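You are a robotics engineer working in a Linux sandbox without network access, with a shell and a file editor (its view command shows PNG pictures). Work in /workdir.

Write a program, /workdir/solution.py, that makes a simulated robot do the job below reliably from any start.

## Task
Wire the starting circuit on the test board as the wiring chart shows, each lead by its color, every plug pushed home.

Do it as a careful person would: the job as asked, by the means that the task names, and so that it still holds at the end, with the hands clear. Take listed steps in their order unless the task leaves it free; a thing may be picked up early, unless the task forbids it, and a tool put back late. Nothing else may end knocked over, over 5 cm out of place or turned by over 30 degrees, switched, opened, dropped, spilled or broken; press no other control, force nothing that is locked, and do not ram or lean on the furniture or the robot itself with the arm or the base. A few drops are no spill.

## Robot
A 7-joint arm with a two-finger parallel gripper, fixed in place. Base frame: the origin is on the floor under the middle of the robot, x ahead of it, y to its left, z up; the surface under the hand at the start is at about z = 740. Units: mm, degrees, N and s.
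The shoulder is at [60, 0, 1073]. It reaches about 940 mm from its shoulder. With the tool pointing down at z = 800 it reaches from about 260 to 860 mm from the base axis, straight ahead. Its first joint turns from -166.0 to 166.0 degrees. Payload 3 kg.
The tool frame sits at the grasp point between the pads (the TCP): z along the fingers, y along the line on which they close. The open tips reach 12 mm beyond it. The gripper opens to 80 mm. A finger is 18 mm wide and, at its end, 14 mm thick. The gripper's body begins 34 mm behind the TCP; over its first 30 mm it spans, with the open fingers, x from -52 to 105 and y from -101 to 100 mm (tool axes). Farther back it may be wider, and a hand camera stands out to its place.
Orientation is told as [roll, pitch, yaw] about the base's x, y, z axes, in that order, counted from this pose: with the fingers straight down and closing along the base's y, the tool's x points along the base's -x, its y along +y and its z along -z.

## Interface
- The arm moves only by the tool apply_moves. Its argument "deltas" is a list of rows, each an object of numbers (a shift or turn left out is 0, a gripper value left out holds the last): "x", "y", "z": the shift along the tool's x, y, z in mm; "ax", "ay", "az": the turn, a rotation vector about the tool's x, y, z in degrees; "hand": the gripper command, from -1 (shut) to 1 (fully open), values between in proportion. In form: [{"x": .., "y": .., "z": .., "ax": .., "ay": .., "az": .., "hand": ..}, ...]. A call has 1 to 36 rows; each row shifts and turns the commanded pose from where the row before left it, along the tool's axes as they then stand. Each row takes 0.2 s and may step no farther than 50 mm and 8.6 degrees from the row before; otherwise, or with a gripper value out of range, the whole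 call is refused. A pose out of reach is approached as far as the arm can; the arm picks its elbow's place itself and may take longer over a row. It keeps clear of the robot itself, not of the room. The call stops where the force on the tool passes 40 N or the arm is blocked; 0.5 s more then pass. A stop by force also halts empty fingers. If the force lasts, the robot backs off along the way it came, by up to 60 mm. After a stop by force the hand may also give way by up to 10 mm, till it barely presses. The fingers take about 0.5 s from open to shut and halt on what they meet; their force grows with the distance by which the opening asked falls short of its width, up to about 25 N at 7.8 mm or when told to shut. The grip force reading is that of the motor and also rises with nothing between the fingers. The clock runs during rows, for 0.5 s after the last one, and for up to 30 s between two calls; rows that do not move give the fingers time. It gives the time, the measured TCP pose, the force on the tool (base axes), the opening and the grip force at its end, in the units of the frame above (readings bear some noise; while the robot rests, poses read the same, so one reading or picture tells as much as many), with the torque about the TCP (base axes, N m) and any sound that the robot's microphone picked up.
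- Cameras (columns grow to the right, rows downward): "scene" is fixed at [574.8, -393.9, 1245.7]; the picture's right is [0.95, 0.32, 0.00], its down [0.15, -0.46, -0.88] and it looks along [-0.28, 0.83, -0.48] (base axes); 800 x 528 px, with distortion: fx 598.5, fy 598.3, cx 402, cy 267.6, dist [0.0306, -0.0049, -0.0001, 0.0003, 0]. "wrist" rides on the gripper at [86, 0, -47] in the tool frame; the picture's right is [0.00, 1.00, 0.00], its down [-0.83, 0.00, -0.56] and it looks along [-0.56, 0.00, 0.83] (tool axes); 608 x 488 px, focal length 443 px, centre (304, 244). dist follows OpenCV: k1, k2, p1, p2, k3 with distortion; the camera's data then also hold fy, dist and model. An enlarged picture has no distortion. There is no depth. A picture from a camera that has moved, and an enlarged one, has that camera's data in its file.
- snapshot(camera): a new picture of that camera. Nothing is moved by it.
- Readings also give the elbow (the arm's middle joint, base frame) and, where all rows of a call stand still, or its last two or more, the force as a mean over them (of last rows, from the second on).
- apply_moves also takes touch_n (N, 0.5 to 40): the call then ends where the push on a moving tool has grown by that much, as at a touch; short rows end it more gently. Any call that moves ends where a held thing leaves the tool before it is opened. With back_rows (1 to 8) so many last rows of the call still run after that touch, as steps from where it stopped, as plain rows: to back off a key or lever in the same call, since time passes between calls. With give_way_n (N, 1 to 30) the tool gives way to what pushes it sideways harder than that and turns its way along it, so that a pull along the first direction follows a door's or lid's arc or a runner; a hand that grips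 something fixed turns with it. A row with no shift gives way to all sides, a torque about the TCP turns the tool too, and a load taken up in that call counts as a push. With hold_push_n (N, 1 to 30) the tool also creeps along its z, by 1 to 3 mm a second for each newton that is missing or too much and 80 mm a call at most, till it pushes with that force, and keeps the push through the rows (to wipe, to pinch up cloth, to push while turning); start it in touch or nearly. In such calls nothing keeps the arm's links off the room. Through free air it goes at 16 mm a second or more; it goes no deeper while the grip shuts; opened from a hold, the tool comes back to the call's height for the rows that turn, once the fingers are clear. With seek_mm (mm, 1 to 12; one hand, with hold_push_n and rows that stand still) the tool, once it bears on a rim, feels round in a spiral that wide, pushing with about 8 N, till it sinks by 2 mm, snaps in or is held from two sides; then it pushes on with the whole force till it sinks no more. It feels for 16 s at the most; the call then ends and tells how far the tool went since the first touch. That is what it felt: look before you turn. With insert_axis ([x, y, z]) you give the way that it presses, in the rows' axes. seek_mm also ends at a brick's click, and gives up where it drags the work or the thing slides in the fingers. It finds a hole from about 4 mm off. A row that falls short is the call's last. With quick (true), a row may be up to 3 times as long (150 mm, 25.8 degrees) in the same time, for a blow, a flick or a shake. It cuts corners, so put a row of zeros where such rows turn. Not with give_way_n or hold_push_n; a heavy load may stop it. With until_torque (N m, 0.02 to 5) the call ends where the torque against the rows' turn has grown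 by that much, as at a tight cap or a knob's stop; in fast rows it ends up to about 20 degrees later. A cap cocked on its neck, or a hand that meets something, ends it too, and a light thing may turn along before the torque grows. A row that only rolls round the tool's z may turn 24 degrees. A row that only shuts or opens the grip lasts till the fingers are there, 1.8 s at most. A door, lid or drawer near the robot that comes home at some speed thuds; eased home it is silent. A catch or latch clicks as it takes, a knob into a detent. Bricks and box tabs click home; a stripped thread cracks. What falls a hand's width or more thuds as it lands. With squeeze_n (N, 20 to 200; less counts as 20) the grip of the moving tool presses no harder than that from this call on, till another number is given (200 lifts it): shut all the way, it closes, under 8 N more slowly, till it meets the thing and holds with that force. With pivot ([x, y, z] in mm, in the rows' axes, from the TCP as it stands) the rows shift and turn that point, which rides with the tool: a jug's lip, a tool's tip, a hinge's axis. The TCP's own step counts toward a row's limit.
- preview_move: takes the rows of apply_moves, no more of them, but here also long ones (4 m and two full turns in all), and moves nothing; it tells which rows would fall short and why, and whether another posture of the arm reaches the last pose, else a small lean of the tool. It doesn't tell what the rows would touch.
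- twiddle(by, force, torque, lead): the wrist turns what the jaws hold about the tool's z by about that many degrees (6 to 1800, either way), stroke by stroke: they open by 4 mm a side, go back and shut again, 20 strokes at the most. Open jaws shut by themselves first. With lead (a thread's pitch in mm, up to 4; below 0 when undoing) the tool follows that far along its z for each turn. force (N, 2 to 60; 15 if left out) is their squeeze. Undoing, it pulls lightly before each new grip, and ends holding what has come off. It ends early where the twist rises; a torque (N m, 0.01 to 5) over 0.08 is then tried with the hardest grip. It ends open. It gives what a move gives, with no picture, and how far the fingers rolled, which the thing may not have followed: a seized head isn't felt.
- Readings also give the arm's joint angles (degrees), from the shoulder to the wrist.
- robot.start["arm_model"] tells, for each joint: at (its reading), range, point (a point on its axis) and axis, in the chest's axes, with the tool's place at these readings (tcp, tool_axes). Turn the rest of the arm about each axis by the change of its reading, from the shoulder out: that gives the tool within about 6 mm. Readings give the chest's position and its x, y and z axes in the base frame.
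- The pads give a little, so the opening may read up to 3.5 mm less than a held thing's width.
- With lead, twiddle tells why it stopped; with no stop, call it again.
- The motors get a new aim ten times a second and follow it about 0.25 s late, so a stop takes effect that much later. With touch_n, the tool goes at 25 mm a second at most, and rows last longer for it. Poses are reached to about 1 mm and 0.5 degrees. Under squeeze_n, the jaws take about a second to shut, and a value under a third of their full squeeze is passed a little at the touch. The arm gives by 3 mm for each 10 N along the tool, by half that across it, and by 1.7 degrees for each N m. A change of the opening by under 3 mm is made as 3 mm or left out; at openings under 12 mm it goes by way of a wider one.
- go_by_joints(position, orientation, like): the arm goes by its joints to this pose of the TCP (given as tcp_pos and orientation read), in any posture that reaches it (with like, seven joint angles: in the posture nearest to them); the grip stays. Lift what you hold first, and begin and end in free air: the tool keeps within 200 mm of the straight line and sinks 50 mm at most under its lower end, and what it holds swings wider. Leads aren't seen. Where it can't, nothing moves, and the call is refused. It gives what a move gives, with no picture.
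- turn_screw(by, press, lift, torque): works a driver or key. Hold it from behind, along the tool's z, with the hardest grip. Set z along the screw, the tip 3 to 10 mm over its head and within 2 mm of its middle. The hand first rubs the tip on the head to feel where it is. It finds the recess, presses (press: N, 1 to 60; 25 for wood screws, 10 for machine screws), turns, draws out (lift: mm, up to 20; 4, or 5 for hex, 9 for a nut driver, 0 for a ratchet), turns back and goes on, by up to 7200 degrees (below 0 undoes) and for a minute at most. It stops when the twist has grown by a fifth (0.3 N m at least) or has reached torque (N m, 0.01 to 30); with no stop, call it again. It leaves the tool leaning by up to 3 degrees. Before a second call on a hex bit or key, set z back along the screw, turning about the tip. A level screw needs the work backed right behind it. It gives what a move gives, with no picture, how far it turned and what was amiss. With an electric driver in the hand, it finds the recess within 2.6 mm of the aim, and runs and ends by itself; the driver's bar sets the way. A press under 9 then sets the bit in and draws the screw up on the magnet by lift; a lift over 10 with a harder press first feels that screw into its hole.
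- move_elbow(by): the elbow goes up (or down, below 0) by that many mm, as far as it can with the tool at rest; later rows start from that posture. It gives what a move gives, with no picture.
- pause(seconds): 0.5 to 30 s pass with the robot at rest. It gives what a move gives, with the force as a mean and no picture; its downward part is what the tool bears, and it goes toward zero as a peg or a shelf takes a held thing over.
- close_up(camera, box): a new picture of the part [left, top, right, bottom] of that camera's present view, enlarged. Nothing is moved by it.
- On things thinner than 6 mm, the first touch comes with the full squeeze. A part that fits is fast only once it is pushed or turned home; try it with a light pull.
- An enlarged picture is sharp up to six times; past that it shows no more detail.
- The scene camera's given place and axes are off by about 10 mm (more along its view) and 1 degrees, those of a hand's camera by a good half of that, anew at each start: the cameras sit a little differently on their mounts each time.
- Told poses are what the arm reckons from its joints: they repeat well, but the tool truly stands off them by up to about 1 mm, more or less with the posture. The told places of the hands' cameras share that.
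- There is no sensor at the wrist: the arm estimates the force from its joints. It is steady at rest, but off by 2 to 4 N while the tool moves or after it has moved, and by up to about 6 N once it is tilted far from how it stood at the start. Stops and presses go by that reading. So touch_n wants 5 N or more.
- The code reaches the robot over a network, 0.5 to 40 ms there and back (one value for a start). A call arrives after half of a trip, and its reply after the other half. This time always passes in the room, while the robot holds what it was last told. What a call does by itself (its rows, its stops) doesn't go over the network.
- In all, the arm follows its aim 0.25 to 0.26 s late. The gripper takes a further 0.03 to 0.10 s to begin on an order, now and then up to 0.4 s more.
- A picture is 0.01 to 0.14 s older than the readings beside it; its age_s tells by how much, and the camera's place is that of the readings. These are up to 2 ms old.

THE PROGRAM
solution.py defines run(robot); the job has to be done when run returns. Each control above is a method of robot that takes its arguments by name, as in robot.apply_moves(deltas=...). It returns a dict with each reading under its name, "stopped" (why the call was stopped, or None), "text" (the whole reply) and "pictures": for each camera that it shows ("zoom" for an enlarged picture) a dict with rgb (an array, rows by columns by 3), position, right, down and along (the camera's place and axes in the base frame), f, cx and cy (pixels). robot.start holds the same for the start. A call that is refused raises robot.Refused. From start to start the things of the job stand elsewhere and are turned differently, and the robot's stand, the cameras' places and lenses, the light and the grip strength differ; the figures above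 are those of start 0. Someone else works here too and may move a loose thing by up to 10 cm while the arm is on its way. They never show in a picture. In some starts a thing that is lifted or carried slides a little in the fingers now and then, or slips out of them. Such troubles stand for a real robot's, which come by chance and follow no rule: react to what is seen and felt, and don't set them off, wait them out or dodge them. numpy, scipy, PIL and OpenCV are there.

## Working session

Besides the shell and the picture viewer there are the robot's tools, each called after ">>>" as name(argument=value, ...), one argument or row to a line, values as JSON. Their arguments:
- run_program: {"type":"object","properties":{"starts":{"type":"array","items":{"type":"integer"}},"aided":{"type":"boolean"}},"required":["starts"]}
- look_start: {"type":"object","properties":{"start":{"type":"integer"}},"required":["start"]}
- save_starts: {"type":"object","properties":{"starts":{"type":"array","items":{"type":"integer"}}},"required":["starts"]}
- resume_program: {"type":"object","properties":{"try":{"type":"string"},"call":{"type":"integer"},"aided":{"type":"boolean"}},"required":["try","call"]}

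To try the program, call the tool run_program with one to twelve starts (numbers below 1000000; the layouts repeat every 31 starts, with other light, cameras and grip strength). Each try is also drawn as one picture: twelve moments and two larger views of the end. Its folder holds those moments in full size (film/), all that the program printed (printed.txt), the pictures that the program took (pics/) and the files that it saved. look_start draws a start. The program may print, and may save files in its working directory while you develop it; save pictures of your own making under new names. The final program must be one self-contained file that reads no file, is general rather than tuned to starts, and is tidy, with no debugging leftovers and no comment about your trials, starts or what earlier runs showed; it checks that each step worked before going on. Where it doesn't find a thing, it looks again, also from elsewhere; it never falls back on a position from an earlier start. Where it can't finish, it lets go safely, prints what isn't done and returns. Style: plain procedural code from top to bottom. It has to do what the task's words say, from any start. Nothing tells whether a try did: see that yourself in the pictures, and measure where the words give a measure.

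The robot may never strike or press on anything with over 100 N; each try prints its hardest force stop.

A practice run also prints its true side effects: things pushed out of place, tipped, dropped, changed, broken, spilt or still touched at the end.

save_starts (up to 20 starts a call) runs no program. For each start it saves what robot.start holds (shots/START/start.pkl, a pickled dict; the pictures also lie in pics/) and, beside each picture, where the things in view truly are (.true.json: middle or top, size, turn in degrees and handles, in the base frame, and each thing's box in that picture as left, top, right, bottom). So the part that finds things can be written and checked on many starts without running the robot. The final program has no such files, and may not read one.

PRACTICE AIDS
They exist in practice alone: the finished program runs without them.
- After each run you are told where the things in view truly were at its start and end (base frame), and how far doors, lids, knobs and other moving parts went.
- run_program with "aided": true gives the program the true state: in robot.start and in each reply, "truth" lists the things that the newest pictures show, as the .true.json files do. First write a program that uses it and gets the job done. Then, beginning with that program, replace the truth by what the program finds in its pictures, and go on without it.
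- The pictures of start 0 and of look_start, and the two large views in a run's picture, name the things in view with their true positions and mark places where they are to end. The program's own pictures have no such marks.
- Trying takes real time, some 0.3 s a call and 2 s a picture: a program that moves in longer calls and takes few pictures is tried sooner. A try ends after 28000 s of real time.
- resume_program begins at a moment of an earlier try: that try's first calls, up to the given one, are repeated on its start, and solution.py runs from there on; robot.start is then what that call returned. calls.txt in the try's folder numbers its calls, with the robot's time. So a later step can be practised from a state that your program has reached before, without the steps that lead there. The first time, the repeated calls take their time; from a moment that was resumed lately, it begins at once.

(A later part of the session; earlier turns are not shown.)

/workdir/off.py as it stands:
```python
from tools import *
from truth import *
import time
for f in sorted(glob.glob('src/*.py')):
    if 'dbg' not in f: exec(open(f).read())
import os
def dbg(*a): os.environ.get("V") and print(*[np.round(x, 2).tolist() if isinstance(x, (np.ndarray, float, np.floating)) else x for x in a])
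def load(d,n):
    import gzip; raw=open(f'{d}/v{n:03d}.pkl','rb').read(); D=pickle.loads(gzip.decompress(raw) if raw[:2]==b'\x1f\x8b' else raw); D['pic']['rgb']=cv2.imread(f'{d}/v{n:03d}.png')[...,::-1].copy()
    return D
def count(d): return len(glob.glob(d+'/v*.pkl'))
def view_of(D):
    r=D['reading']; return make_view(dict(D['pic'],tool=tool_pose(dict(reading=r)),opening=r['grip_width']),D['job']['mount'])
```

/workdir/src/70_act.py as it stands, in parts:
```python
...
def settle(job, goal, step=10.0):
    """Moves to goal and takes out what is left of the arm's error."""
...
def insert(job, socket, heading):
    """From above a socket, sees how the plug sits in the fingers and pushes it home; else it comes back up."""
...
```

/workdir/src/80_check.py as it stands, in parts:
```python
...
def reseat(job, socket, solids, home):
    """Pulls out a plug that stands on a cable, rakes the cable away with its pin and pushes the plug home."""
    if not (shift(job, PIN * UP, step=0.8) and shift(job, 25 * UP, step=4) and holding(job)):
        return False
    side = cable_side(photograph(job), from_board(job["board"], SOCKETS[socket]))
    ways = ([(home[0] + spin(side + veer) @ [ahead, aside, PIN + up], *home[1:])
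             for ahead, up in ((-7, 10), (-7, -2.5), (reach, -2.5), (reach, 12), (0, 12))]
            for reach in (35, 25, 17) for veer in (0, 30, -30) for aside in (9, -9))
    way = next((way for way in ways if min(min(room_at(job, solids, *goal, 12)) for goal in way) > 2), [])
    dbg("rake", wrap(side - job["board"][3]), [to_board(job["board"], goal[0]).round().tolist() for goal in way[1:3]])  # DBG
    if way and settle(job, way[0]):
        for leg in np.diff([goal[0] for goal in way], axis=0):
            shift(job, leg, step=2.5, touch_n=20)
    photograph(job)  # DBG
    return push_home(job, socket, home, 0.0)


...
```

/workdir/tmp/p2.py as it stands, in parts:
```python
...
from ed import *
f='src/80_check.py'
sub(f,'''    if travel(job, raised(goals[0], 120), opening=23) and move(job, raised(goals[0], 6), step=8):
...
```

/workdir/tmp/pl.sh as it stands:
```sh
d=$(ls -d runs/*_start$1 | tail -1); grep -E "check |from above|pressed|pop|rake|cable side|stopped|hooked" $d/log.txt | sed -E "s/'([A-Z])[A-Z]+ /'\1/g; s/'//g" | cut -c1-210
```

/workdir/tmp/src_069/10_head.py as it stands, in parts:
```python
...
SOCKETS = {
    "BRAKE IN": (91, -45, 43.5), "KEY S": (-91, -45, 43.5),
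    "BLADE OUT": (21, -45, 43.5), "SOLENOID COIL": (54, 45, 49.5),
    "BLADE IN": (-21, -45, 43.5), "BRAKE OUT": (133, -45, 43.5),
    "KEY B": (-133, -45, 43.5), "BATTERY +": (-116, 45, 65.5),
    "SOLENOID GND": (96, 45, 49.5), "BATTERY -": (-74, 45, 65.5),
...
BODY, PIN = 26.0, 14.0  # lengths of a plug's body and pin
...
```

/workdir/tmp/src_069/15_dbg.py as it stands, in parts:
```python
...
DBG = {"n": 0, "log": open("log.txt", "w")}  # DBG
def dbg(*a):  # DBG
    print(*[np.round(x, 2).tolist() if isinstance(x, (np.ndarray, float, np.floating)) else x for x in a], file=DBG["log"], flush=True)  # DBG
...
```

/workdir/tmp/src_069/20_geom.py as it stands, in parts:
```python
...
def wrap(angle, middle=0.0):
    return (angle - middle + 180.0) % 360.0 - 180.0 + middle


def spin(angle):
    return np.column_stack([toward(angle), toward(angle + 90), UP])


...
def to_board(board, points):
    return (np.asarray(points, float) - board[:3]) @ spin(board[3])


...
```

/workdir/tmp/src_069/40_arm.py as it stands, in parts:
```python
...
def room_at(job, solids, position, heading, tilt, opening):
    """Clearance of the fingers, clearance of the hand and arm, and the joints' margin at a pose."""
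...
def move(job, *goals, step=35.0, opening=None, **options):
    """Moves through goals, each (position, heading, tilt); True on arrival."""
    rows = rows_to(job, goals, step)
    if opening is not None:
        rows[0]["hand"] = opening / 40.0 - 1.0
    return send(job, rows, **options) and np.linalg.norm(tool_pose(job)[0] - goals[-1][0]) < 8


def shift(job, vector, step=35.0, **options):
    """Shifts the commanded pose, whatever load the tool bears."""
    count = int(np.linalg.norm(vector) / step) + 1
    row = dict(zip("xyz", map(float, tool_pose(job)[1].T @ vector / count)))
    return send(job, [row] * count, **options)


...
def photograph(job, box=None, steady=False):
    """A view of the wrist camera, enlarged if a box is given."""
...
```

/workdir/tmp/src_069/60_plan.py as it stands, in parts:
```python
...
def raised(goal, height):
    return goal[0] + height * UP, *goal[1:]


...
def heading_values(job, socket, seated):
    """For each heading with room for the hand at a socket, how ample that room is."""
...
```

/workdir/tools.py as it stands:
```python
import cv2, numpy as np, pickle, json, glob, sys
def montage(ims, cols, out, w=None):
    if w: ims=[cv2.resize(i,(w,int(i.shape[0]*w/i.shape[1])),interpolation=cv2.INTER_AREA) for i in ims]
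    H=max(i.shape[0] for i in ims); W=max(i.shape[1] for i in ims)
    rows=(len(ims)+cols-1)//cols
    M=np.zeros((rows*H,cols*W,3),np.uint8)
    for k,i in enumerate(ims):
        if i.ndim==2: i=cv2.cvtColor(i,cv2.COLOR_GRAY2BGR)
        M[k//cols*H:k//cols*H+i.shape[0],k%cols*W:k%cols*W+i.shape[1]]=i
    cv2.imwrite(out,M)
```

>>> resume_program(
  try="025_start15",
  call=1986,
)

```text
start 15: the program ran to its end; ended at 3005 s after 292 calls; force stops 0; side effects: none; picture: runs/078_start15/film.png
truly, at the start (base frame, mm): red jumper lead middle [435.0, 433.0, 743.0]; red bullet plug middle [319.0, 423.0, 746.0], turned -69.0 degrees; red bullet plug middle [309.0, 378.0, 746.0], turned -73.0 degrees; white jumper lead middle [593.0, -363.0, 743.0]; white bullet plug middle [497.0, -280.0, 746.0], turned -121.0 degrees; white bullet plug middle [474.0, -318.0, 746.0], turned -121.0 degrees; yellow jumper lead middle [504.0, 287.0, 743.0]; yellow bullet plug middle [398.0, 337.0, 746.0], turned -122.0 degrees; yellow bullet plug middle [375.0, 300.0, 746.0], turned -122.0 degrees; green jumper lead middle [494.0, 500.0, 743.0]; green bullet plug middle [356.0, 502.0, 746.0], turned -84.0 degrees; green bullet plug middle [387.0, 478.0, 746.0], turned -100.0 degrees; black jumper lead middle [433.0, -228.0, 743.0]; black bullet plug middle [328.0, -164.0, 746.0], turned -120.0 degrees; black bullet plug middle [306.0, -202.0, 746.0], turned -120.0 degrees; wiring chart middle [755.0, -39.0, 873.0], turned -85.0 degrees
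truly, at the end (base frame, mm): red jumper lead middle [411.0, 169.0, 823.0]; red bullet plug middle [416.0, 223.0, 791.0], turned 20.0 degrees; red bullet plug middle [506.0, 206.0, 813.0], turned -81.0 degrees; white jumper lead middle [464.0, 120.0, 823.0]; white bullet plug middle [416.0, 181.0, 791.0], turned -42.0 degrees; white bullet plug middle [416.0, -1.0, 791.0], turned 79.0 degrees; yellow jumper lead middle [376.0, 43.0, 794.0]; yellow bullet plug middle [416.0, 111.0, 791.0], turned 0.0 degrees; yellow bullet plug middle [416.0, -43.0, 791.0], turned 50.0 degrees; green jumper lead middle [418.0, 96.0, 802.0]; green bullet plug middle [506.0, 36.0, 797.0], turned 69.0 degrees; green bullet plug middle [416.0, 69.0, 791.0], turned -80.0 degrees; black jumper lead middle [494.0, 62.0, 824.0]; black bullet plug middle [506.0, -6.0, 797.0], turned 77.0 degrees; black bullet plug middle [506.0, 164.0, 813.0], turned 36.0 degrees; wiring chart middle [755.0, -39.0, 873.0], turned -85.0 degrees
[] 10
```

```bash
cd /workdir && sh tmp/pl.sh 15; python mkres.py runs/044_start72 135 'print(check_board(job), len(job["seated"]))'
```

```text
check -0.13 {KS: 0.81 0.5, BIN: 0.81 0.6, SCOIL: 0.84 0.2, BOUT: 0.84 -0.0, BOUT: 0.87 -0.0, BIN: 0.82 0.5, KB: 0.84 -0.0, B+: 0.84 0.1, SGND: 0.80 -0.1, B-: 0.74 2.4}
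from above BATTERY - -140.21 15.17
pressed 1.6 11.3
check 0.17 {KS: 0.80 0.4, BIN: 0.80 0.1, SCOIL: 0.81 -0.1, BOUT: 0.80 -0.0, BOUT: 0.84 -0.1, BIN: 0.82 0.3, KB: 0.84 0.2, B+: 0.83 -0.1, SGND: 0.77 0.3, B-: 0.73 1.8}
from above BATTERY - -143.59 15.2
   mv t=2935.5 n=18 [-74.0, 44.7, 107.6] sw -72 tilt 0 F [0.7, -2.7, -2.4] w 11.3 [12, 12, 8, 142, -3, 26, 76] pop 
cable side 50 0.79 [0.79, 0.34, 0.16, 0.11, 0.22]
rake 140.04 [[-63.0, 47.0, 103.0], [-95.0, 74.0, 103.0]]
pressed 0.0 11.3
check 0.01 {KS: 0.80 0.4, BIN: 0.79 0.3, SCOIL: 0.83 -0.0, BOUT: 0.81 -0.2, BOUT: 0.84 0.2, BIN: 0.82 -0.2, KB: 0.85 0.2, B+: 0.84 0.1, SGND: 0.79 0.6, B-: 0.75 -0.7}
```

>>> resume_program(
  try="043_start72",
  call=700,
)

```text
start 72: the program ran to its end; ended at 1440 s after 409 calls; force stops 0; side effects: none; picture: runs/079_start72/film.png
truly, at the start (base frame, mm): red jumper lead middle [158.0, 714.0, 743.0]; red bullet plug middle [53.0, 642.0, 746.0], turned -46.0 degrees; red bullet plug middle [83.0, 610.0, 746.0], turned -46.0 degrees; white jumper lead middle [576.0, 251.0, 743.0]; white bullet plug middle [477.0, 170.0, 746.0], turned -41.0 degrees; white bullet plug middle [510.0, 141.0, 746.0], turned -41.0 degrees; yellow jumper lead middle [110.0, 591.0, 743.0]; yellow bullet plug middle [1.0, 524.0, 746.0], turned -48.0 degrees; yellow bullet plug middle [30.0, 491.0, 746.0], turned -48.0 degrees; green jumper lead middle [7.0, 655.0, 743.0]; green bullet plug middle [-112.0, 626.0, 746.0], turned -77.0 degrees; green bullet plug middle [-102.0, 583.0, 746.0], turned -77.0 degrees; black jumper lead middle [427.0, 226.0, 743.0]; black bullet plug middle [300.0, 230.0, 746.0], turned -86.0 degrees; black bullet plug middle [306.0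, 188.0, 746.0], turned -82.0 degrees; wiring chart middle [501.0, 571.0, 873.0], turned -47.0 degrees
truly, at the end (base frame, mm): red jumper lead middle [206.0, 448.0, 889.0]; red bullet plug middle [248.0, 539.0, 813.0], turned -84.0 degrees; red bullet plug middle [172.0, 487.0, 791.0], turned 155.0 degrees; white jumper lead middle [242.0, 367.0, 795.0]; white bullet plug middle [330.0, 329.0, 791.0], turned 178.0 degrees; white bullet plug middle [202.0, 457.0, 791.0], turned -91.0 degrees; yellow jumper lead middle [260.0, 336.0, 802.0]; yellow bullet plug middle [360.0, 299.0, 791.0], turned 70.0 degrees; yellow bullet plug middle [251.0, 408.0, 791.0], turned -141.0 degrees; green jumper lead middle [283.0, 360.0, 794.0]; green bullet plug middle [281.0, 378.0, 791.0], turned -33.0 degrees; green bullet plug middle [368.0, 419.0, 797.0], turned 84.0 degrees; black jumper lead middle [296.0, 439.0, 825.0]; black bullet plug middle [277.0, 509.0, 813.0], turned 0.0 degrees; black bullet plug middle [397.0, 389.0, 797.0], turned 84.0 degrees; wiring chart middle [501.0, 571.0, 873.0], turned -47.0 degrees
[] 10
```

```bash
cd /workdir && sh tmp/pl.sh 72; python mkres.py runs/069_start146 70 'print(check_board(job), len(job["seated"]))'
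```

```text
check 0.18 {BIN: 0.77 0.2, KS: 0.76 0.4, SCOIL: 0.84 0.0, BOUT: 0.77 2.3, BOUT: 0.77 0.0, BIN: 0.81 -0.1, KB: 0.81 -0.0, B+: 0.83 0.0, SGND: 0.83 -0.0, B-: 0.79 -0.1}
from above BLADE OUT -168.16 15.27
pressed 1.1 11.2
check 0.13 {BIN: 0.77 0.4, KS: 0.77 0.5, SCOIL: 0.84 -0.0, BOUT: 0.75 2.1, BOUT: 0.83 -0.0, BIN: 0.80 0.1, KB: 0.79 0.0, B+: 0.83 0.2, SGND: 0.82 -0.2, B-: 0.77 -0.1}
from above BLADE OUT -168.16 15.27
   mv t=1245.2 n=18 [20.5, -45.0, 85.4] sw -87 tilt 0 F [0.5, 0.5, -1.0] w 11.2 [57, 11, 2, 149, -1, 20, 94] pop 
cable side 260 0.46 [0.37, 0.35, 0.16, 0.46, 0.23]
rake -54.79 [[24.0, -34.0, 81.0], [48.0, -69.0, 81.0]]
pressed 14.0 11.2
check 0.04 {BIN: 0.76 0.3, KS: 0.74 -0.1, SCOIL: 0.81 -0.0, BOUT: 0.77 2.7, BOUT: 0.83 0.1, BIN: 0.82 -0.2, KB: 0.77 0.0, B+: 0.80 -0.0, SGND: 0.81 0.1, B-: 0.75 0.1}
from above BLADE OUT -167.04 15.27
cable side 130 0.41 [0.41, 0.34, 0.16, 0.39, 0.23]
rake 175.21 [[32.0, -41.0, 81.0], [-2.0, -17.0, 81.0]]
pressed 0.0 11.2
check 0.03 {BIN: 0.71 0.4, KS: 0.72 0.4, SCOIL: 0.82 0.3, BOUT: 0.75 -0.2, BOUT: 0.82 -0.5, BIN: 0.78 0.1, KB: 0.78 -0.0, B+: 0.81 -0.1, SGND: 0.81 0.0, B-: 0.78 0.2}
```

>>> resume_program(
  try="069_start146",
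  call=609,
)

```text
start 146: the program ran to its end; ended at 1382 s after 434 calls; force stops 0; side effects: none; picture: runs/080_start146/film.png
truly, at the start (base frame, mm): red jumper lead middle [113.0, 519.0, 743.0]; red bullet plug middle [27.0, 425.0, 746.0], turned -32.0 degrees; red bullet plug middle [64.0, 401.0, 746.0], turned -32.0 degrees; white jumper lead middle [766.0, 116.0, 743.0]; white bullet plug middle [638.0, 112.0, 746.0], turned -78.0 degrees; white bullet plug middle [647.0, 69.0, 746.0], turned -78.0 degrees; yellow jumper lead middle [264.0, 597.0, 743.0]; yellow bullet plug middle [170.0, 511.0, 746.0], turned -38.0 degrees; green jumper lead middle [85.0, 647.0, 743.0]; green bullet plug middle [-8.0, 559.0, 746.0], turned -37.0 degrees; green bullet plug middle [28.0, 533.0, 746.0], turned -37.0 degrees; black jumper lead middle [546.0, 196.0, 743.0]; black bullet plug middle [460.0, 102.0, 746.0], turned -33.0 degrees; black bullet plug middle [497.0, 79.0, 746.0], turned -33.0 degrees; wiring chart middle [628.0, 543.0, 873.0], turned -36.0 degrees
truly, at the end (base frame, mm): red jumper lead middle [294.0, 367.0, 859.0]; red bullet plug middle [318.0, 468.0, 813.0], turned -55.0 degrees; red bullet plug middle [243.0, 416.0, 791.0], turned 154.0 degrees; white jumper lead middle [392.0, 379.0, 825.0]; white bullet plug middle [272.0, 387.0, 791.0], turned -1.0 degrees; white bullet plug middle [401.0, 258.0, 791.0], turned -23.0 degrees; yellow jumper lead middle [345.0, 247.0, 779.0]; yellow bullet plug middle [322.0, 337.0, 790.0], turned -50.0 degrees; yellow bullet plug middle [431.0, 229.0, 791.0], turned -106.0 degrees; green jumper lead middle [382.0, 272.0, 804.0]; green bullet plug middle [351.0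, 308.0, 791.0], turned -35.0 degrees; green bullet plug middle [438.0, 348.0, 797.0], turned 159.0 degrees; black jumper lead middle [368.0, 337.0, 844.0]; black bullet plug middle [348.0, 438.0, 812.0], turned 60.0 degrees; black bullet plug middle [468.0, 318.0, 797.0], turned 124.0 degrees; wiring chart middle [628.0, 543.0, 873.0], turned -36.0 degrees
[] 10
```

```bash
cd /workdir && sh tmp/pl.sh 146
```

```text
check 0.14 {BIN: 0.76 1.2, KS: 0.70 0.8, SCOIL: 0.77 -0.0, BOUT: 0.86 0.4, BOUT: 0.86 2.3, BIN: 0.86 2.4, KB: 0.81 -0.5, B+: 0.80 -0.1, SGND: 0.78 0.2, B-: 0.78 -0.3}
from above BRAKE IN -68.34 15.1
pressed 0.5 11.0
from above BRAKE OUT -54.84 15.1
pressed 2.0 11.7
from above BLADE IN -5.34 15.17
pressed 2.1 11.3
check 0.08 {BIN: 0.76 0.9, KS: 0.68 0.9, SCOIL: 0.77 -0.1, BOUT: 0.84 0.4, BOUT: 0.83 2.6, BIN: 0.81 -0.5, KB: 0.83 -0.0, B+: 0.82 0.0, SGND: 0.77 0.3, B-: 0.79 -0.0}
from above BRAKE OUT -58.59 15.1
   mv t=1186.8 n=18 [131.2, -44.8, 86.9] sw 48 tilt 0 F [-4.0, 2.0, -0.2] w 11.5 [59, 12, -25, 149, 14, 20, -54] pop 
cable side 200 0.73 [0.21, 0.35, 0.15, 0.73, 0.2]
rake -115.09 [[142.0, -44.0, 81.0], [125.0, -82.0, 81.0]]
pressed 0.0 11.3
check -0.05 {BIN: 0.78 0.8, KS: 0.70 0.9, SCOIL: 0.78 -0.2, BOUT: 0.85 0.1, BOUT: 0.87 3.7, BIN: 0.84 0.1, KB: 0.83 -0.1, B+: 0.82 -0.0, SGND: 0.78 0.5, B-: 0.79 -0.0}
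from above BRAKE OUT -61.22 15.1
   mv t=1304.5 n=18 [132.4, -45.1, 87.4] sw 46 tilt -0 F [1.3, 0.4, -3.9] w 11.5 [36, 11, -4, 150, 2, 19, -43] pop 
cable side 190 0.8 [0.26, 0.37, 0.17, 0.8, 0.19]
rake -125.09 [[144.0, -45.0, 81.0], [120.0, -79.0, 81.0]]
pressed 0.0 11.3
check 0.04 {BIN: 0.76 0.9, KS: 0.70 1.0, SCOIL: 0.78 0.1, BOUT: 0.86 0.2, BOUT: 0.83 0.4, BIN: 0.83 -0.5, KB: 0.83 -0.3, B+: 0.83 -0.0, SGND: 0.77 0.1, B-: 0.79 -0.1}
```

```bash
cd /workdir && python - <<'E'
import sys,re; sys.path.insert(0,'.')
from tools import *
ims=[]
for d in ('runs/080_start146/','runs/079_start72/'):
    L=open(d+'log.txt').read().split('\n')
    for i,l in enumerate(L):
        if l.startswith('rake'):
            n=int(next(x for x in L[i::-1] if x.startswith('   pic')).split()[-1])
            ims+=[cv2.resize(cv2.imread(d+'v%03d.png'%k)[170:420,154:454],(450,375)) for k in (n,n+1)]
            print('\n'.join(x[:110] for x in L[i:i+10] if 'mv' in x)); print()
montage(ims,4,'tmp/m1.png')
E
```

```text
   mv t=1190.8 n=3 [142.3, -44.0, 93.7] sw 49 tilt 0 F [-5.7, 1.1, -4.4] w 12.2 [58, 11, -26, 149, 13, 21, -55
   mv t=1191.5 n=1 [142.3, -42.5, 94.3] sw 49 tilt 1 F [-0.2, 1.5, -1.8] w 12.0 [59, 11, -26, 148, 12, 22, -54
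   mv t=1192.2 n=1 [142.2, -44.0, 93.5] sw 49 tilt 0 F [-0.9, 1.3, -2.3] w 12.0 [58, 11, -26, 149, 12, 22, -55
   mv t=1193.9 n=6 [143.5, -43.6, 87.0] sw 49 tilt 0 F [-2.8, -2.1, 14.5] w 11.3 [57, 13, -24, 148, 14, 21, -5
   mv t=1197.8 n=17 [124.3, -82.9, 81.3] sw 49 tilt 0 F [1.1, 0.6, -2.1] w 11.3 [59, 8, -25, 156, 12, 17, -53]
   mv t=1199.5 n=6 [124.5, -82.8, 95.3] sw 49 tilt 0 F [0.2, -0.2, -3.3] w 11.3 [60, 6, -26, 156, 8, 19, -50] 
   mv t=1203.0 n=15 [138.8, -52.1, 95.2] sw 49 tilt 0 F [-0.4, 0.1, -2.4] w 11.3 [58, 10, -25, 150, 11, 22, -5
   mv t=1205.0 n=2 [130.8, -44.6, 86.3] sw 48 tilt 0 F [0.4, -0.8, -1.8] w 11.3 [58, 12, -23, 149, 12, 20, -53

   mv t=1308.6 n=3 [144.2, -45.1, 94.4] sw 47 tilt 0 F [0.9, 1.4, -2.3] w 11.5 [35, 10, -4, 149, 2, 21, -45]  
   mv t=1309.3 n=1 [144.1, -44.9, 94.0] sw 47 tilt 0 F [1.1, 1.5, -2.5] w 11.5 [35, 10, -4, 149, 2, 21, -45]  
   mv t=1311.0 n=6 [144.1, -44.5, 84.3] sw 47 tilt -0 F [-0.3, 1.6, 5.2] w 11.5 [34, 12, -3, 149, 3, 20, -46] 
   mv t=1314.9 n=17 [120.1, -79.5, 80.9] sw 46 tilt -0 F [1.5, 0.9, -2.0] w 11.5 [35, 8, -3, 156, 3, 16, -44] 
   mv t=1316.6 n=6 [120.0, -79.4, 95.0] sw 46 tilt -0 F [0.2, 0.0, -2.3] w 11.5 [35, 5, -3, 156, 2, 19, -43]  
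   mv t=1320.1 n=15 [140.3, -51.4, 94.6] sw 47 tilt -0 F [0.0, 0.0, -3.1] w 11.5 [34, 9, -3, 150, 2, 21, -45] 
   mv t=1322.0 n=2 [132.4, -44.6, 86.4] sw 46 tilt -0 F [0.3, -0.6, -1.5] w 11.5 [35, 11, -3, 150, 2, 19, -44]
   mv t=1322.8 n=1 [132.1, -45.6, 86.4] sw 46 tilt -0 F [0.5, -0.3, -0.5] w 11.5 [35, 11, -3, 150, 2, 19, -44]

   mv t=1249.4 n=3 [23.8, -34.0, 94.0] sw -86 tilt 0 F [-0.2, -0.3, -0.1] w 11.2 [57, 11, 2, 147, -1, 22, 93] 
   mv t=1250.1 n=1 [24.0, -34.0, 92.7] sw -86 tilt 0 F [0.2, 0.6, 0.0] w 11.2 [57, 11, 2, 147, -1, 21, 93]  
   mv t=1250.8 n=1 [23.9, -34.3, 93.9] sw -86 tilt 0 F [-0.1, 0.1, -0.5] w 11.2 [57, 11, 2, 147, -1, 22, 93]  
   mv t=1252.6 n=6 [23.9, -35.0, 83.3] sw -86 tilt -0 F [-1.6, -0.1, 4.2] w 11.2 [57, 13, 2, 147, -2, 20, 93] 
   mv t=1256.5 n=17 [48.6, -69.6, 81.8] sw -84 tilt -0 F [-0.4, 2.9, -1.4] w 11.2 [55, 9, 2, 154, -1, 17, 91] 
   mv t=1258.2 n=6 [48.3, -69.4, 96.4] sw -84 tilt -0 F [-0.5, 1.2, -2.8] w 11.2 [55, 6, 2, 154, -1, 20, 91]  
   mv t=1261.8 n=15 [28.5, -41.8, 95.7] sw -86 tilt -0 F [-0.7, -0.6, -1.4] w 11.2 [56, 10, 2, 149, -1, 22, 93
   mv t=1263.8 n=2 [21.3, -44.4, 85.7] sw -86 tilt -0 F [1.2, 0.1, 2.1] w 11.2 [57, 11, 2, 149, -2, 20, 95]  

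   mv t=1373.5 n=3 [32.8, -41.5, 94.3] sw -84 tilt 0 F [0.7, 0.7, -1.6] w 11.2 [86, 11, -26, 149, 14, 22, 80] 
   mv t=1374.2 n=1 [31.3, -41.0, 93.4] sw -85 tilt 0 F [-0.5, -0.2, 0.4] w 11.2 [86, 11, -26, 149, 14, 21, 81]
   mv t=1375.0 n=1 [32.5, -41.5, 94.4] sw -84 tilt 0 F [-0.9, 1.4, 0.1] w 11.2 [86, 11, -26, 149, 14, 22, 80] 
   mv t=1376.7 n=6 [32.1, -41.6, 83.3] sw -84 tilt 0 F [-1.8, -0.6, 7.4] w 11.2 [85, 13, -24, 148, 16, 21, 78]
   mv t=1380.6 n=17 [-2.7, -18.1, 80.7] sw -88 tilt 0 F [1.8, -0.2, -0.5] w 11.2 [86, 17, -22, 142, 17, 23, 81
   mv t=1382.4 n=6 [-2.4, -18.5, 95.4] sw -88 tilt 0 F [1.4, 1.9, -2.4] w 11.2 [87, 15, -23, 143, 15, 25, 83] 
   mv t=1385.9 n=15 [26.4, -37.5, 95.7] sw -85 tilt 0 F [-2.1, 2.4, -1.1] w 11.2 [86, 12, -24, 148, 14, 23, 81
   mv t=1387.9 n=2 [22.2, -45.4, 86.5] sw -86 tilt -0 F [-0.1, 1.0, -0.2] w 11.2 [86, 12, -24, 149, 14, 20, 82
```

View /workdir/tmp/m1.png

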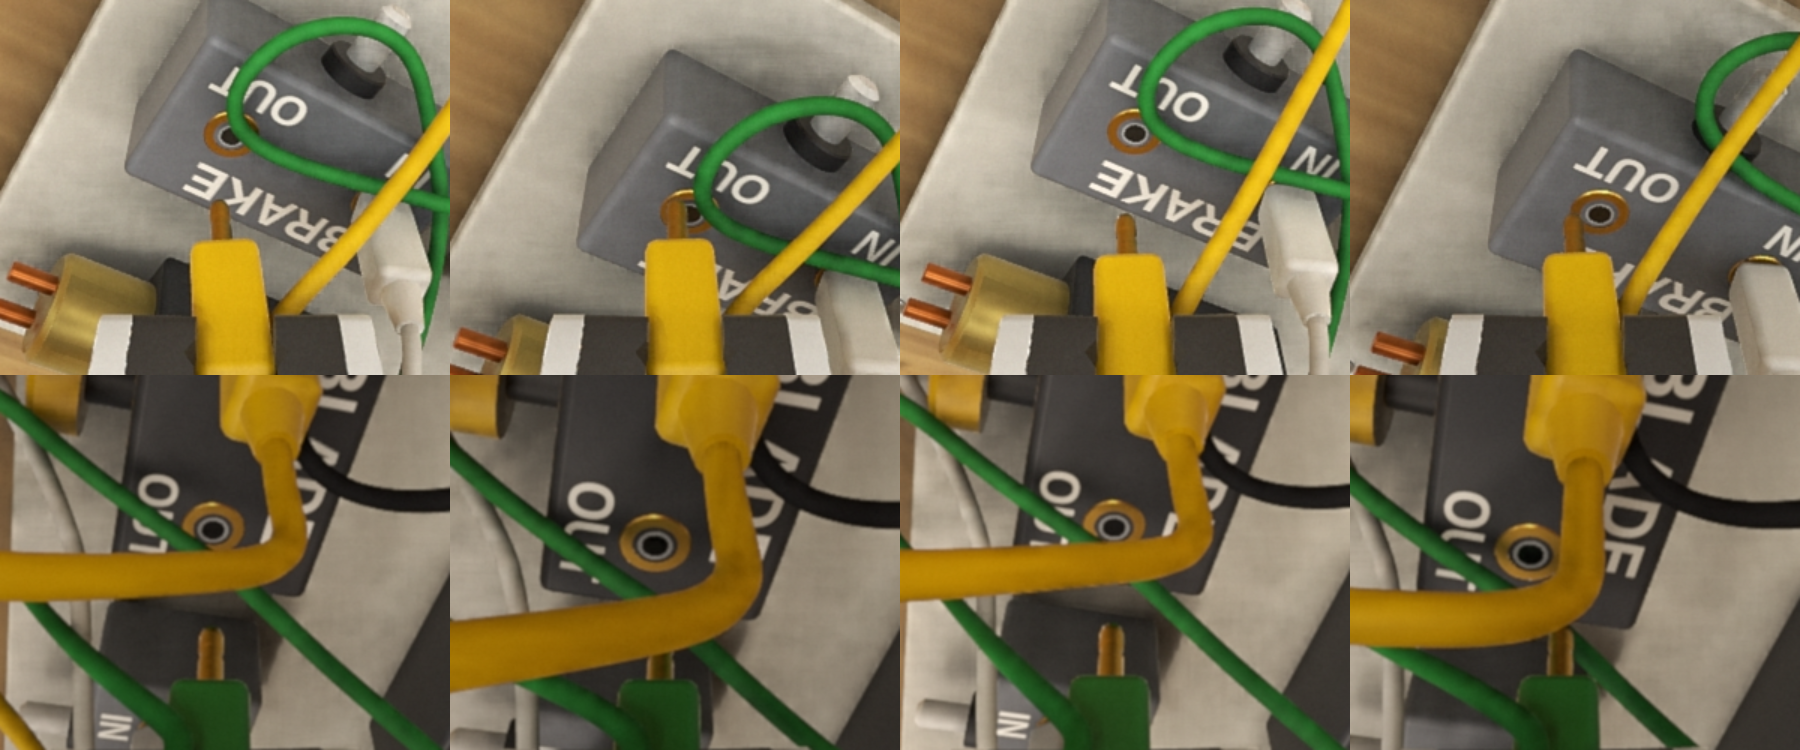

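```bash
cd /workdir && python - <<'E'
import sys; sys.path.insert(0,'.')
from ed import *
f='src/80_check.py'
s=open(f).read()
a=s.index('    ways = ([(home[0] + spin(side + veer)'); b=s.index('    photograph(job)  # DBG')
new='''    for aside in (9, -9):
        ways = ([(home[0] + spin(side + veer) @ [ahead, aside, PIN + up], *home[1:])
                 for ahead, up in ((-7, 10), (-7, -2.5), (reach, -2.5), (reach, 10))]
                for reach in (35, 25, 17) for veer in (0, 30, -30))
        way = next((way for way in ways if min(min(room_at(job, solids, *goal, 12)) for goal in way) > 2), [])
        dbg("rake", wrap(side - job["board"][3]), [to_board(job["board"], goal[0]).round().tolist() for goal in way[1:3]])  # DBG
        if way and settle(job, way[0]):
            for leg in np.diff([goal[0] for goal in way], axis=0):
                shift(job, leg, step=2.5, touch_n=20)
    move(job, raised(home, PIN + 10), step=10)
'''
open(f,'w').write(s[:a]+new+s[b:])
E
sed -n '/^def reseat/,/^def check_board/p' src/80_check.py | grep -v DBG; python mkres.py runs/069_start146 70 'print(check_board(job), len(job["seated"]))'
```

```text
def reseat(job, socket, solids, home):
    """Pulls out a plug that stands on a cable, rakes the cable away with its pin and pushes the plug home."""
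    if not (shift(job, PIN * UP, step=0.8) and shift(job, 25 * UP, step=4) and holding(job)):
        return False
    side = cable_side(photograph(job), from_board(job["board"], SOCKETS[socket]))
    for aside in (9, -9):
        ways = ([(home[0] + spin(side + veer) @ [ahead, aside, PIN + up], *home[1:])
                 for ahead, up in ((-7, 10), (-7, -2.5), (reach, -2.5), (reach, 10))]
                for reach in (35, 25, 17) for veer in (0, 30, -30))
        way = next((way for way in ways if min(min(room_at(job, solids, *goal, 12)) for goal in way) > 2), [])
        if way and settle(job, way[0]):
            for leg in np.diff([goal[0] for goal in way], axis=0):
                shift(job, leg, step=2.5, touch_n=20)
    move(job, raised(home, PIN + 10), step=10)
    return push_home(job, socket, home, 0.0)


def press(job, socket, height, yaw, again):
    """Grips a seated plug from above and pushes it home; if that has been tried before, it is pulled out first.

    Gives how far it still sank, or None if there is no plug.
    """
    solids = fixed_solids(dict(job, seated=[name for name in job["seated"] if name != socket]))
    top, sunk = from_board(job["board"], SOCKETS[socket]) + BODY * UP, PIN

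    def value(heading):
        fingers, hand, margin = room_at(job, solids, top, heading, 0.0, 23)
        room = min(2 * fingers, hand, margin - 3, 14)
        return room + 0.05 * min(hand, margin, 40) - 0.1 * abs(wrap(4 * (heading - yaw))) / 4

    grip = top + height * UP, max(yaw + np.arange(0, 360, 6), key=value), 0.0
    if travel(job, raised(grip, 120), opening=22) and settle(job, grip, 8.0):
        job["heard"] = ""
        set_grip(job, 0)
        if not holding(job):
            sunk = None
        elif not again and "pop" not in job["heard"]:
            sunk = push_further(job)
        elif reseat(job, socket, solids, raised(tool_state(job), -height)):
            sunk = 0.0
    let_go(job)
    return sunk


def check_board(job):
```

>>> resume_program(
  try="069_start146",
  call=609,
)

```text
start 146: the program ran to its end; ended at 1474 s after 551 calls; force stops 2, the hardest at 42 N; side effects: none; picture: runs/081_start146/film.png
truly, at the start (base frame, mm): red jumper lead middle [113.0, 519.0, 743.0]; red bullet plug middle [27.0, 425.0, 746.0], turned -32.0 degrees; red bullet plug middle [64.0, 401.0, 746.0], turned -32.0 degrees; white jumper lead middle [766.0, 116.0, 743.0]; white bullet plug middle [638.0, 112.0, 746.0], turned -78.0 degrees; white bullet plug middle [647.0, 69.0, 746.0], turned -78.0 degrees; yellow jumper lead middle [264.0, 597.0, 743.0]; yellow bullet plug middle [170.0, 511.0, 746.0], turned -38.0 degrees; green jumper lead middle [85.0, 647.0, 743.0]; green bullet plug middle [-8.0, 559.0, 746.0], turned -37.0 degrees; green bullet plug middle [28.0, 533.0, 746.0], turned -37.0 degrees; black jumper lead middle [546.0, 196.0, 743.0]; black bullet plug middle [460.0, 102.0, 746.0], turned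 -33.0 degrees; black bullet plug middle [497.0, 79.0, 746.0], turned -33.0 degrees; wiring chart middle [628.0, 543.0, 873.0], turned -36.0 degrees
truly, at the end (base frame, mm): red jumper lead middle [296.0, 367.0, 845.0]; red bullet plug middle [318.0, 468.0, 813.0], turned -55.0 degrees; red bullet plug middle [243.0, 416.0, 791.0], turned 154.0 degrees; white jumper lead middle [386.0, 378.0, 816.0]; white bullet plug middle [272.0, 387.0, 791.0], turned -1.0 degrees; white bullet plug middle [401.0, 258.0, 791.0], turned -23.0 degrees; yellow jumper lead middle [346.0, 242.0, 781.0]; yellow bullet plug middle [322.0, 337.0, 790.0], turned -50.0 degrees; yellow bullet plug middle [428.0, 204.0, 792.0], turned -69.0 degrees; green jumper lead middle [383.0, 271.0, 805.0]; green bullet plug middle [351.0, 308.0, 791.0], turned -35.0 degrees; green bullet plug middle [438.0, 348.0, 797.0], turned 159.0 degrees; black jumper lead middle [368.0, 336.0, 842.0]; black bullet plug middle [348.0, 438.0, 812.0], turned 60.0 degrees; black bullet plug middle [468.0, 318.0, 797.0], turned 124.0 degrees; wiring chart middle [628.0, 543.0, 873.0], turned -36.0 degrees
[] 9
```

```bash
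cd /workdir && sh tmp/pl.sh 146; python mkres.py runs/044_start72 135 'print(check_board(job), len(job["seated"]))'
```

```text
check 0.09 {BIN: 0.77 1.1, KS: 0.72 0.7, SCOIL: 0.80 -0.0, BOUT: 0.87 0.2, BOUT: 0.86 2.1, BIN: 0.88 2.4, KB: 0.83 -0.2, B+: 0.82 -0.1, SGND: 0.79 0.2, B-: 0.80 -0.2}
from above BRAKE IN -68.34 15.1
pressed 0.8 11.3
from above BRAKE OUT -54.28 15.1
pressed 2.0 11.5
from above BLADE IN -5.34 15.17
pressed 2.4 11.5
check 0.32 {BIN: 0.75 0.6, KS: 0.72 0.9, SCOIL: 0.79 -0.0, BOUT: 0.86 0.3, BOUT: 0.85 2.1, BIN: 0.81 0.3, KB: 0.84 -0.3, B+: 0.86 -0.1, SGND: 0.78 0.1, B-: 0.80 -0.3}
from above BRAKE OUT -58.59 15.1
   mv t=1187.8 n=18 [130.2, -46.5, 84.4] sw 49 tilt 0 F [-2.9, 1.6, -2.4] w 11.7 [36, 11, -4, 150, 2, 20, -46] pop 
cable side 200 0.72 [0.24, 0.33, 0.15, 0.72, 0.17]
rake -115.09 [[143.0, -43.0, 81.0], [125.0, -81.0, 81.0]]
rake -115.09 [[126.0, -35.0, 81.0], [109.0, -73.0, 81.0]]
   mv t=1205.5 n=6 [127.0, -34.7, 88.4] sw 48 tilt -0 F [0.0, -0.9, -2.1] w 11.5 [39, 12, -5, 148, 2, 20, -46]  stopped in row 6: the force on the tool changed by as much as was asked; the commanded pos
   mv t=1217.1 n=6 [132.3, -40.9, 88.2] sw 49 tilt -0 F [0.6, 0.0, -1.1] w 11.3 [37, 11, -5, 149, 2, 19, -47]  stopped in row 6: the force on the tool passed its limit at 41 N (the readings are from af
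   mv t=1232.8 n=3 [128.9, -40.5, 85.6] sw 49 tilt -1 F [0.8, 0.1, -1.5] w 11.3 [36, 11, -4, 150, 3, 18, -47]  stopped in row 3: the force on the tool passed its limit at 42 N (the readings are from af
pressed 14.0 11.0
check 0.08 {BIN: 0.77 0.2, KS: 0.70 1.0, SCOIL: 0.78 0.0, BOUT: 0.86 0.3, BOUT: 0.58 1.3, BIN: 0.81 -0.3, KB: 0.83 -0.2, B+: 0.84 -0.2, SGND: 0.77 0.4, B-: 0.79 0.1}
from above BRAKE OUT -60.0 15.1
pressed None 1.8
check -0.08 {BIN: 0.76 0.2, KS: 0.71 1.3, SCOIL: 0.78 -0.0, BOUT: 0.85 0.5, BIN: 0.81 0.1, KB: 0.81 -0.1, B+: 0.84 -0.0, SGND: 0.77 0.3, B-: 0.78 0.0}
from above KEY S -45.47 15.14
pressed 0.5 11.3
check -0.03 {BIN: 0.78 0.3, KS: 0.76 0.2, SCOIL: 0.83 0.5, BOUT: 0.86 0.4, BIN: 0.84 -0.2, KB: 0.83 -0.2, B+: 0.86 -0.1, SGND: 0.78 0.2, B-: 0.81 0.0}
```

>>> resume_program(
  try="043_start72",
  call=700,
)

```text
start 72: the program ran to its end; ended at 1320 s after 296 calls; force stops 0; side effects: none; picture: runs/082_start72/film.png
truly, at the start (base frame, mm): red jumper lead middle [158.0, 714.0, 743.0]; red bullet plug middle [53.0, 642.0, 746.0], turned -46.0 degrees; red bullet plug middle [83.0, 610.0, 746.0], turned -46.0 degrees; white jumper lead middle [576.0, 251.0, 743.0]; white bullet plug middle [477.0, 170.0, 746.0], turned -41.0 degrees; white bullet plug middle [510.0, 141.0, 746.0], turned -41.0 degrees; yellow jumper lead middle [110.0, 591.0, 743.0]; yellow bullet plug middle [1.0, 524.0, 746.0], turned -48.0 degrees; yellow bullet plug middle [30.0, 491.0, 746.0], turned -48.0 degrees; green jumper lead middle [7.0, 655.0, 743.0]; green bullet plug middle [-112.0, 626.0, 746.0], turned -77.0 degrees; green bullet plug middle [-102.0, 583.0, 746.0], turned -77.0 degrees; black jumper lead middle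 [427.0, 226.0, 743.0]; black bullet plug middle [300.0, 230.0, 746.0], turned -86.0 degrees; black bullet plug middle [306.0, 188.0, 746.0], turned -82.0 degrees; wiring chart middle [501.0, 571.0, 873.0], turned -47.0 degrees
truly, at the end (base frame, mm): red jumper lead middle [205.0, 448.0, 890.0]; red bullet plug middle [247.0, 539.0, 813.0], turned -84.0 degrees; red bullet plug middle [172.0, 487.0, 791.0], turned 154.0 degrees; white jumper lead middle [244.0, 365.0, 791.0]; white bullet plug middle [330.0, 329.0, 791.0], turned 178.0 degrees; white bullet plug middle [202.0, 457.0, 791.0], turned -91.0 degrees; yellow jumper lead middle [259.0, 356.0, 811.0]; yellow bullet plug middle [360.0, 299.0, 791.0], turned 70.0 degrees; yellow bullet plug middle [251.0, 408.0, 791.0], turned -141.0 degrees; green jumper lead middle [291.0, 355.0, 792.0]; green bullet plug middle [281.0, 378.0, 791.0], turned -29.0 degrees; green bullet plug middle [368.0, 418.0, 797.0], turned 85.0 degrees; black jumper lead middle [296.0, 439.0, 826.0]; black bullet plug middle [277.0, 509.0, 813.0], turned 0.0 degrees; black bullet plug middle [397.0, 389.0, 797.0], turned 84.0 degrees; wiring chart middle [501.0, 571.0, 873.0], turned -47.0 degrees
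[] 10
```

```bash
cd /workdir && sh tmp/pl.sh 72
```

```text
check 0.21 {BIN: 0.74 0.3, KS: 0.74 0.4, SCOIL: 0.83 0.1, BOUT: 0.76 2.3, BOUT: 0.77 -0.4, BIN: 0.81 -0.0, KB: 0.80 0.1, B+: 0.83 -0.0, SGND: 0.82 0.1, B-: 0.78 -0.7}
from above BLADE OUT 11.09 15.27
pressed 1.1 11.2
check 0.24 {BIN: 0.77 0.3, KS: 0.77 0.6, SCOIL: 0.86 0.2, BOUT: 0.75 2.3, BOUT: 0.78 0.1, BIN: 0.81 -0.0, KB: 0.82 -0.0, B+: 0.82 -0.0, SGND: 0.83 -0.4, B-: 0.79 0.0}
from above BLADE OUT -163.66 15.27
   mv t=1241.0 n=18 [21.2, -45.4, 86.1] sw -82 tilt 0 F [1.0, 0.9, -1.5] w 11.2 [85, 12, -23, 149, 14, 21, 79] pop 
cable side 280 0.46 [0.36, 0.31, 0.15, 0.46, 0.24]
rake -34.79 [[21.0, -34.0, 82.0], [55.0, -58.0, 82.0]]
rake -34.79 [[10.0, -49.0, 82.0], [45.0, -72.0, 82.0]]
pressed 0.0 11.2
check 0.13 {BIN: 0.77 0.2, KS: 0.78 0.4, SCOIL: 0.85 0.1, BOUT: 0.78 -0.0, BOUT: 0.85 -0.0, BIN: 0.84 0.1, KB: 0.82 -0.0, B+: 0.84 0.1, SGND: 0.82 -0.3, B-: 0.77 0.0}
```

```bash
cd /workdir && python - <<'E'
import sys,re; sys.path.insert(0,'.')
from off import *
ims=[]
d='runs/081_start146/'
L=open(d+'log.txt').read().split('\n')
i=next(i for i,l in enumerate(L) if l.startswith('rake'))
n=int(next(x for x in L[i::-1] if x.startswith('   pic')).split()[-1])
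ims+=[cv2.resize(cv2.imread(d+'v%03d.png'%k)[170:470,154:454],(450,450)) for k in (n,n+1)]
print('\n'.join(x[:120] for x in L[i-8:i+22] if 'mv' in x)); print('\n'.join(x[:120] for x in L[i:i+90] if 'probe' in x))
montage(ims,2,'tmp/m1.png')
for r in ('069_start146','069_start116','069_start117','069_start118','069_start119','069_start120','069_start121','069_start122'):
    j=load('runs/'+r,count('runs/'+r))['job']; j['limits']=np.array(j['limits']); j['balked']=[]
    out=[]
    for s in SOCKETS:
        v=heading_values(j,s,j['seated'])
        out.append('%d/%.0f'%(len(v),max(v.values(),default=-9)))
    print(r,out)
print(list(SOCKETS))
E
cat src/55_hold.py
```

```text
   mv t=1176.8 n=16 [131.7, -44.8, 72.3] sw 48 tilt -0 F [-0.1, 1.2, 0.4] w 21.6 [36, 13, -4, 149, 3, 17, -47]  
   mv t=1177.5 n=1 [133.2, -45.3, 71.9] sw 49 tilt -0 F [0.2, 0.9, 0.4] w 21.6 [36, 14, -3, 149, 3, 17, -47]  
   mv t=1178.2 n=1 [132.6, -45.3, 70.5] sw 49 tilt 0 F [0.6, 0.2, -0.4] w 21.6 [36, 14, -4, 149, 2, 17, -47]  
   mv t=1183.7 n=1 [131.5, -45.6, 71.4] sw 49 tilt 0 F [-2.6, 1.4, 1.7] w 12.2 [36, 13, -4, 149, 3, 18, -47]  
   mv t=1187.8 n=18 [130.2, -46.5, 84.4] sw 49 tilt 0 F [-2.9, 1.6, -2.4] w 11.7 [36, 11, -4, 150, 2, 20, -46] pop 
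   mv t=1189.7 n=7 [133.2, -45.1, 109.6] sw 49 tilt 0 F [1.3, -0.9, -2.2] w 11.7 [36, 7, -4, 150, 1, 24, -46]  
   mv t=1191.7 n=2 [142.1, -42.6, 93.8] sw 50 tilt 0 F [-0.1, 0.5, -1.3] w 11.7 [35, 10, -4, 149, 1, 22, -47]  
   mv t=1192.4 n=1 [143.3, -43.4, 93.7] sw 50 tilt -0 F [-0.5, 1.3, -2.5] w 11.7 [35, 10, -4, 149, 2, 21, -48]  
   mv t=1193.1 n=1 [142.1, -43.7, 92.5] sw 50 tilt 0 F [-0.9, 0.4, -2.0] w 11.7 [35, 10, -4, 149, 2, 21, -47]  
   mv t=1194.8 n=6 [143.5, -42.2, 87.9] sw 50 tilt 0 F [0.8, -3.7, 14.5] w 11.3 [35, 11, -4, 148, 2, 20, -48]  
   mv t=1198.7 n=17 [124.5, -82.5, 80.5] sw 49 tilt 0 F [1.4, 0.9, -1.9] w 11.3 [36, 8, -4, 156, 2, 16, -47]  
   mv t=1200.4 n=6 [124.2, -82.5, 92.7] sw 49 tilt 0 F [1.4, 0.5, -3.0] w 11.3 [36, 5, -4, 156, 1, 19, -46]  
   mv t=1201.9 n=5 [125.4, -35.4, 93.5] sw 48 tilt 0 F [-0.1, -1.0, -2.1] w 11.3 [36, 10, -3, 148, 0, 21, -44]  
   mv t=1202.6 n=1 [127.1, -35.1, 93.3] sw 48 tilt 0 F [0.2, 0.0, -2.1] w 11.3 [36, 11, -3, 148, 1, 22, -46]  
   mv t=1203.3 n=1 [126.7, -36.1, 93.5] sw 48 tilt -0 F [1.5, 1.2, -2.5] w 11.3 [36, 10, -3, 148, 1, 21, -45]  
   mv t=1205.5 n=6 [127.0, -34.7, 88.4] sw 48 tilt -0 F [0.0, -0.9, -2.1] w 11.5 [39, 12, -5, 148, 2, 20, -46]  stopped 
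   mv t=1209.4 n=17 [108.1, -73.4, 87.4] sw 47 tilt -0 F [1.0, 0.3, -1.0] w 11.5 [40, 7, -5, 156, 2, 17, -44]  
   mv t=1211.1 n=6 [107.9, -73.1, 100.1] sw 47 tilt 0 F [0.3, -1.0, -1.9] w 11.5 [39, 5, -5, 156, 1, 20, -43]  
   mv t=1212.4 n=4 [131.9, -45.8, 93.6] sw 49 tilt 0 F [-0.1, -0.4, -1.6] w 11.5 [38, 10, -5, 150, 2, 21, -46]  
   mv t=1214.2 n=1 [130.8, -44.6, 89.3] sw 49 tilt 0 F [-0.3, -0.1, 8.1] w 11.5 [38, 10, -5, 150, 2, 20, -46]  
   mv t=1214.8 n=1 [131.0, -44.7, 89.2] sw 49 tilt 0 F [-2.6, 0.8, 16.9] w 11.5 [37, 10, -5, 150, 2, 20, -47]  
   mv t=1215.5 n=1 [131.4, -44.4, 89.4] sw 49 tilt 0 F [-3.2, 0.7, 23.7] w 11.5 [37, 10, -5, 149, 2, 20, -47]  
   mv t=1217.1 n=6 [132.3, -40.9, 88.2] sw 49 tilt -0 F [0.6, 0.0, -1.1] w 11.3 [37, 11, -5, 149, 2, 19, -47]  stopped i
probe [-3.61, 3.16, 18.86] asked -4.86   [0.6, 0.0, -1.1]
probe [-0.98, -0.22, 18.36] asked -0.86   [2.8, 1.2, 18.4]
probe [0.67, 0.67, 18.56] asked -0.86   [-2.2, 7.2, 33.1]
probe [-5.76, 0.55, 16.26] asked -2.26     [0.8, 0.1, -1.5]
probe [-3.31, 0.98, 13.66] asked 7.04          [0.5, 5.3, 13.0]
069_start146 ['3/15', '4/4', '9/10', '18/15', '4/5', '27/16', '2/1', '21/16', '36/16', '26/16']
069_start116 ['3/15', '5/4', '9/10', '4/2', '4/5', '27/16', '1/1', '8/10', '22/15', '15/16']
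069_start117 ['3/15', '4/4', '9/10', '11/10', '4/5', '27/16', '0/-9', '19/16', '23/16', '26/16']
069_start118 ['3/15', '4/4', '9/10', '17/15', '4/5', '27/16', '2/-1', '22/16', '36/16', '27/16']
069_start119 ['3/15', '4/4', '9/10', '5/2', '4/5', '27/16', '2/-1', '14/16', '20/15', '17/16']
069_start120 ['3/15', '4/4', '9/10', '4/2', '4/5', '27/16', '0/-9', '7/9', '21/11', '12/15']
069_start121 ['3/15', '5/4', '9/10', '16/15', '4/5', '27/16', '0/-9', '19/16', '36/16', '27/16']
069_start122 ['3/15', '5/4', '9/10', '15/15', '4/5', '27/16', '1/-3', '18/16', '35/16', '27/16']
['BRAKE IN', 'KEY S', 'BLADE OUT', 'SOLENOID COIL', 'BLADE IN', 'BRAKE OUT', 'KEY B', 'BATTERY +', 'SOLENOID GND', 'BATTERY -']


# ---------------------------------------------------------------- seeing the plug in the hand

# A hold tells where the root of the pin would be from the TCP if the plug sat straight (along the plug, across it
# and toward the camera), and by how much the plug has pitched, pin toward the camera, about the pads' middle.
NOMINAL_HOLD = np.array([GRIP_BACK + BODY / 2, 0, -GRIP_RISE, 0])
PADS = np.array([3.0, 0, -GRIP_RISE])


def held_points(holds, points):
    """For each hold, where points of the plug, counted from the root of its pin, are in the tool's axes."""
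    along, across, near = np.moveaxis(holds[:, None, :3] + points - PADS, 2, 0)
    cos, sin = np.cos(np.radians(holds[:, 3:])), np.sin(np.radians(holds[:, 3:]))
    return (np.stack([along * cos - near * sin, across, along * sin + near * cos], -1) + PADS) @ attitude(0, LEAN)


def held_outline(face_shows):
    """Points on the outline of a held plug and their outward directions; it differs if the body's end face shows."""
    rows = [(t, 2, 0, 0, 1) for t in np.arange(1.5, 7, 0.5)]
    rows += [(PIN - 2 + 2 * cos, 2 * sin, 0, cos, sin) for cos, sin, _ in map(toward, range(5, 96, 10))]
    rows += [(0, y, 1.8 if face_shows else 4.5, 1, 0) for y in np.arange(0.1, 1.6, 0.2)]
    rows += [(0, y, -4.5 if face_shows else 4.5, 1, 0) for y in np.arange(2.5, 4.1, 0.2)]
    rows += [(t, 6, 4.2, 0, 1) for t in np.arange(-6, -2, 0.4)]
    rows = np.vstack([rows, np.array(rows) * [1, -1, 1, 1, -1]])
    return rows[:, :3], np.column_stack([rows[:, 3:], np.zeros(len(rows))])


def fit_hold(view):
    """How the plug sits in the fingers: (the share of its outline that shows sharply there, hold)."""
    image = cv2.GaussianBlur(log_colours(view), (0, 0), 0.001 * view["f"])
    position, axes = view["tool"]
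    outlines = held_outline(False), held_outline(True)

    def best_of(holds, gap):
        def placed(points):
            return held_points(holds, points) @ axes.T + position

        root, tip = np.moveaxis(placed(np.array([(0, 0, 0), (PIN, 0, 0)])), 1, 0)
        face_shows = (((view["eye"] - root) * (tip - root)).sum(1) > 0)[:, None, None]
        points, normals = (np.where(face_shows, shown, hidden) for hidden, shown in zip(*outlines))
        steps = edge_steps(view, image, placed(points), placed(points + normals) - placed(points), gap)
        scores = np.sqrt(np.minimum(np.linalg.norm(steps, axis=2) / (0.2 + 1.33 * gap), 1.0)).mean(1)
        scores += 0.005 * np.minimum(holds[:, 3], 0)
        return scores.max(), holds[scores.argmax()]

    slid = [(along, across, 0, 0) for along in np.arange(-9, 10, 0.2) for across in np.arange(-2, 2.1, 0.2)]
    straight = best_of(NOMINAL_HOLD + slid, 0.35)
    tipped = [(along, across, 0, pitch) for along in np.arange(-2.5, 2.6, 0.12) for across in (-0.1, 0, 0.1)
              for pitch in range(-16, 23, 2)]
    pitched = best_of(straight[1] + tipped, 0.15)
    return pitched if pitched[0] > 0.875 else (min(straight[0], 0.875), straight[1])
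```

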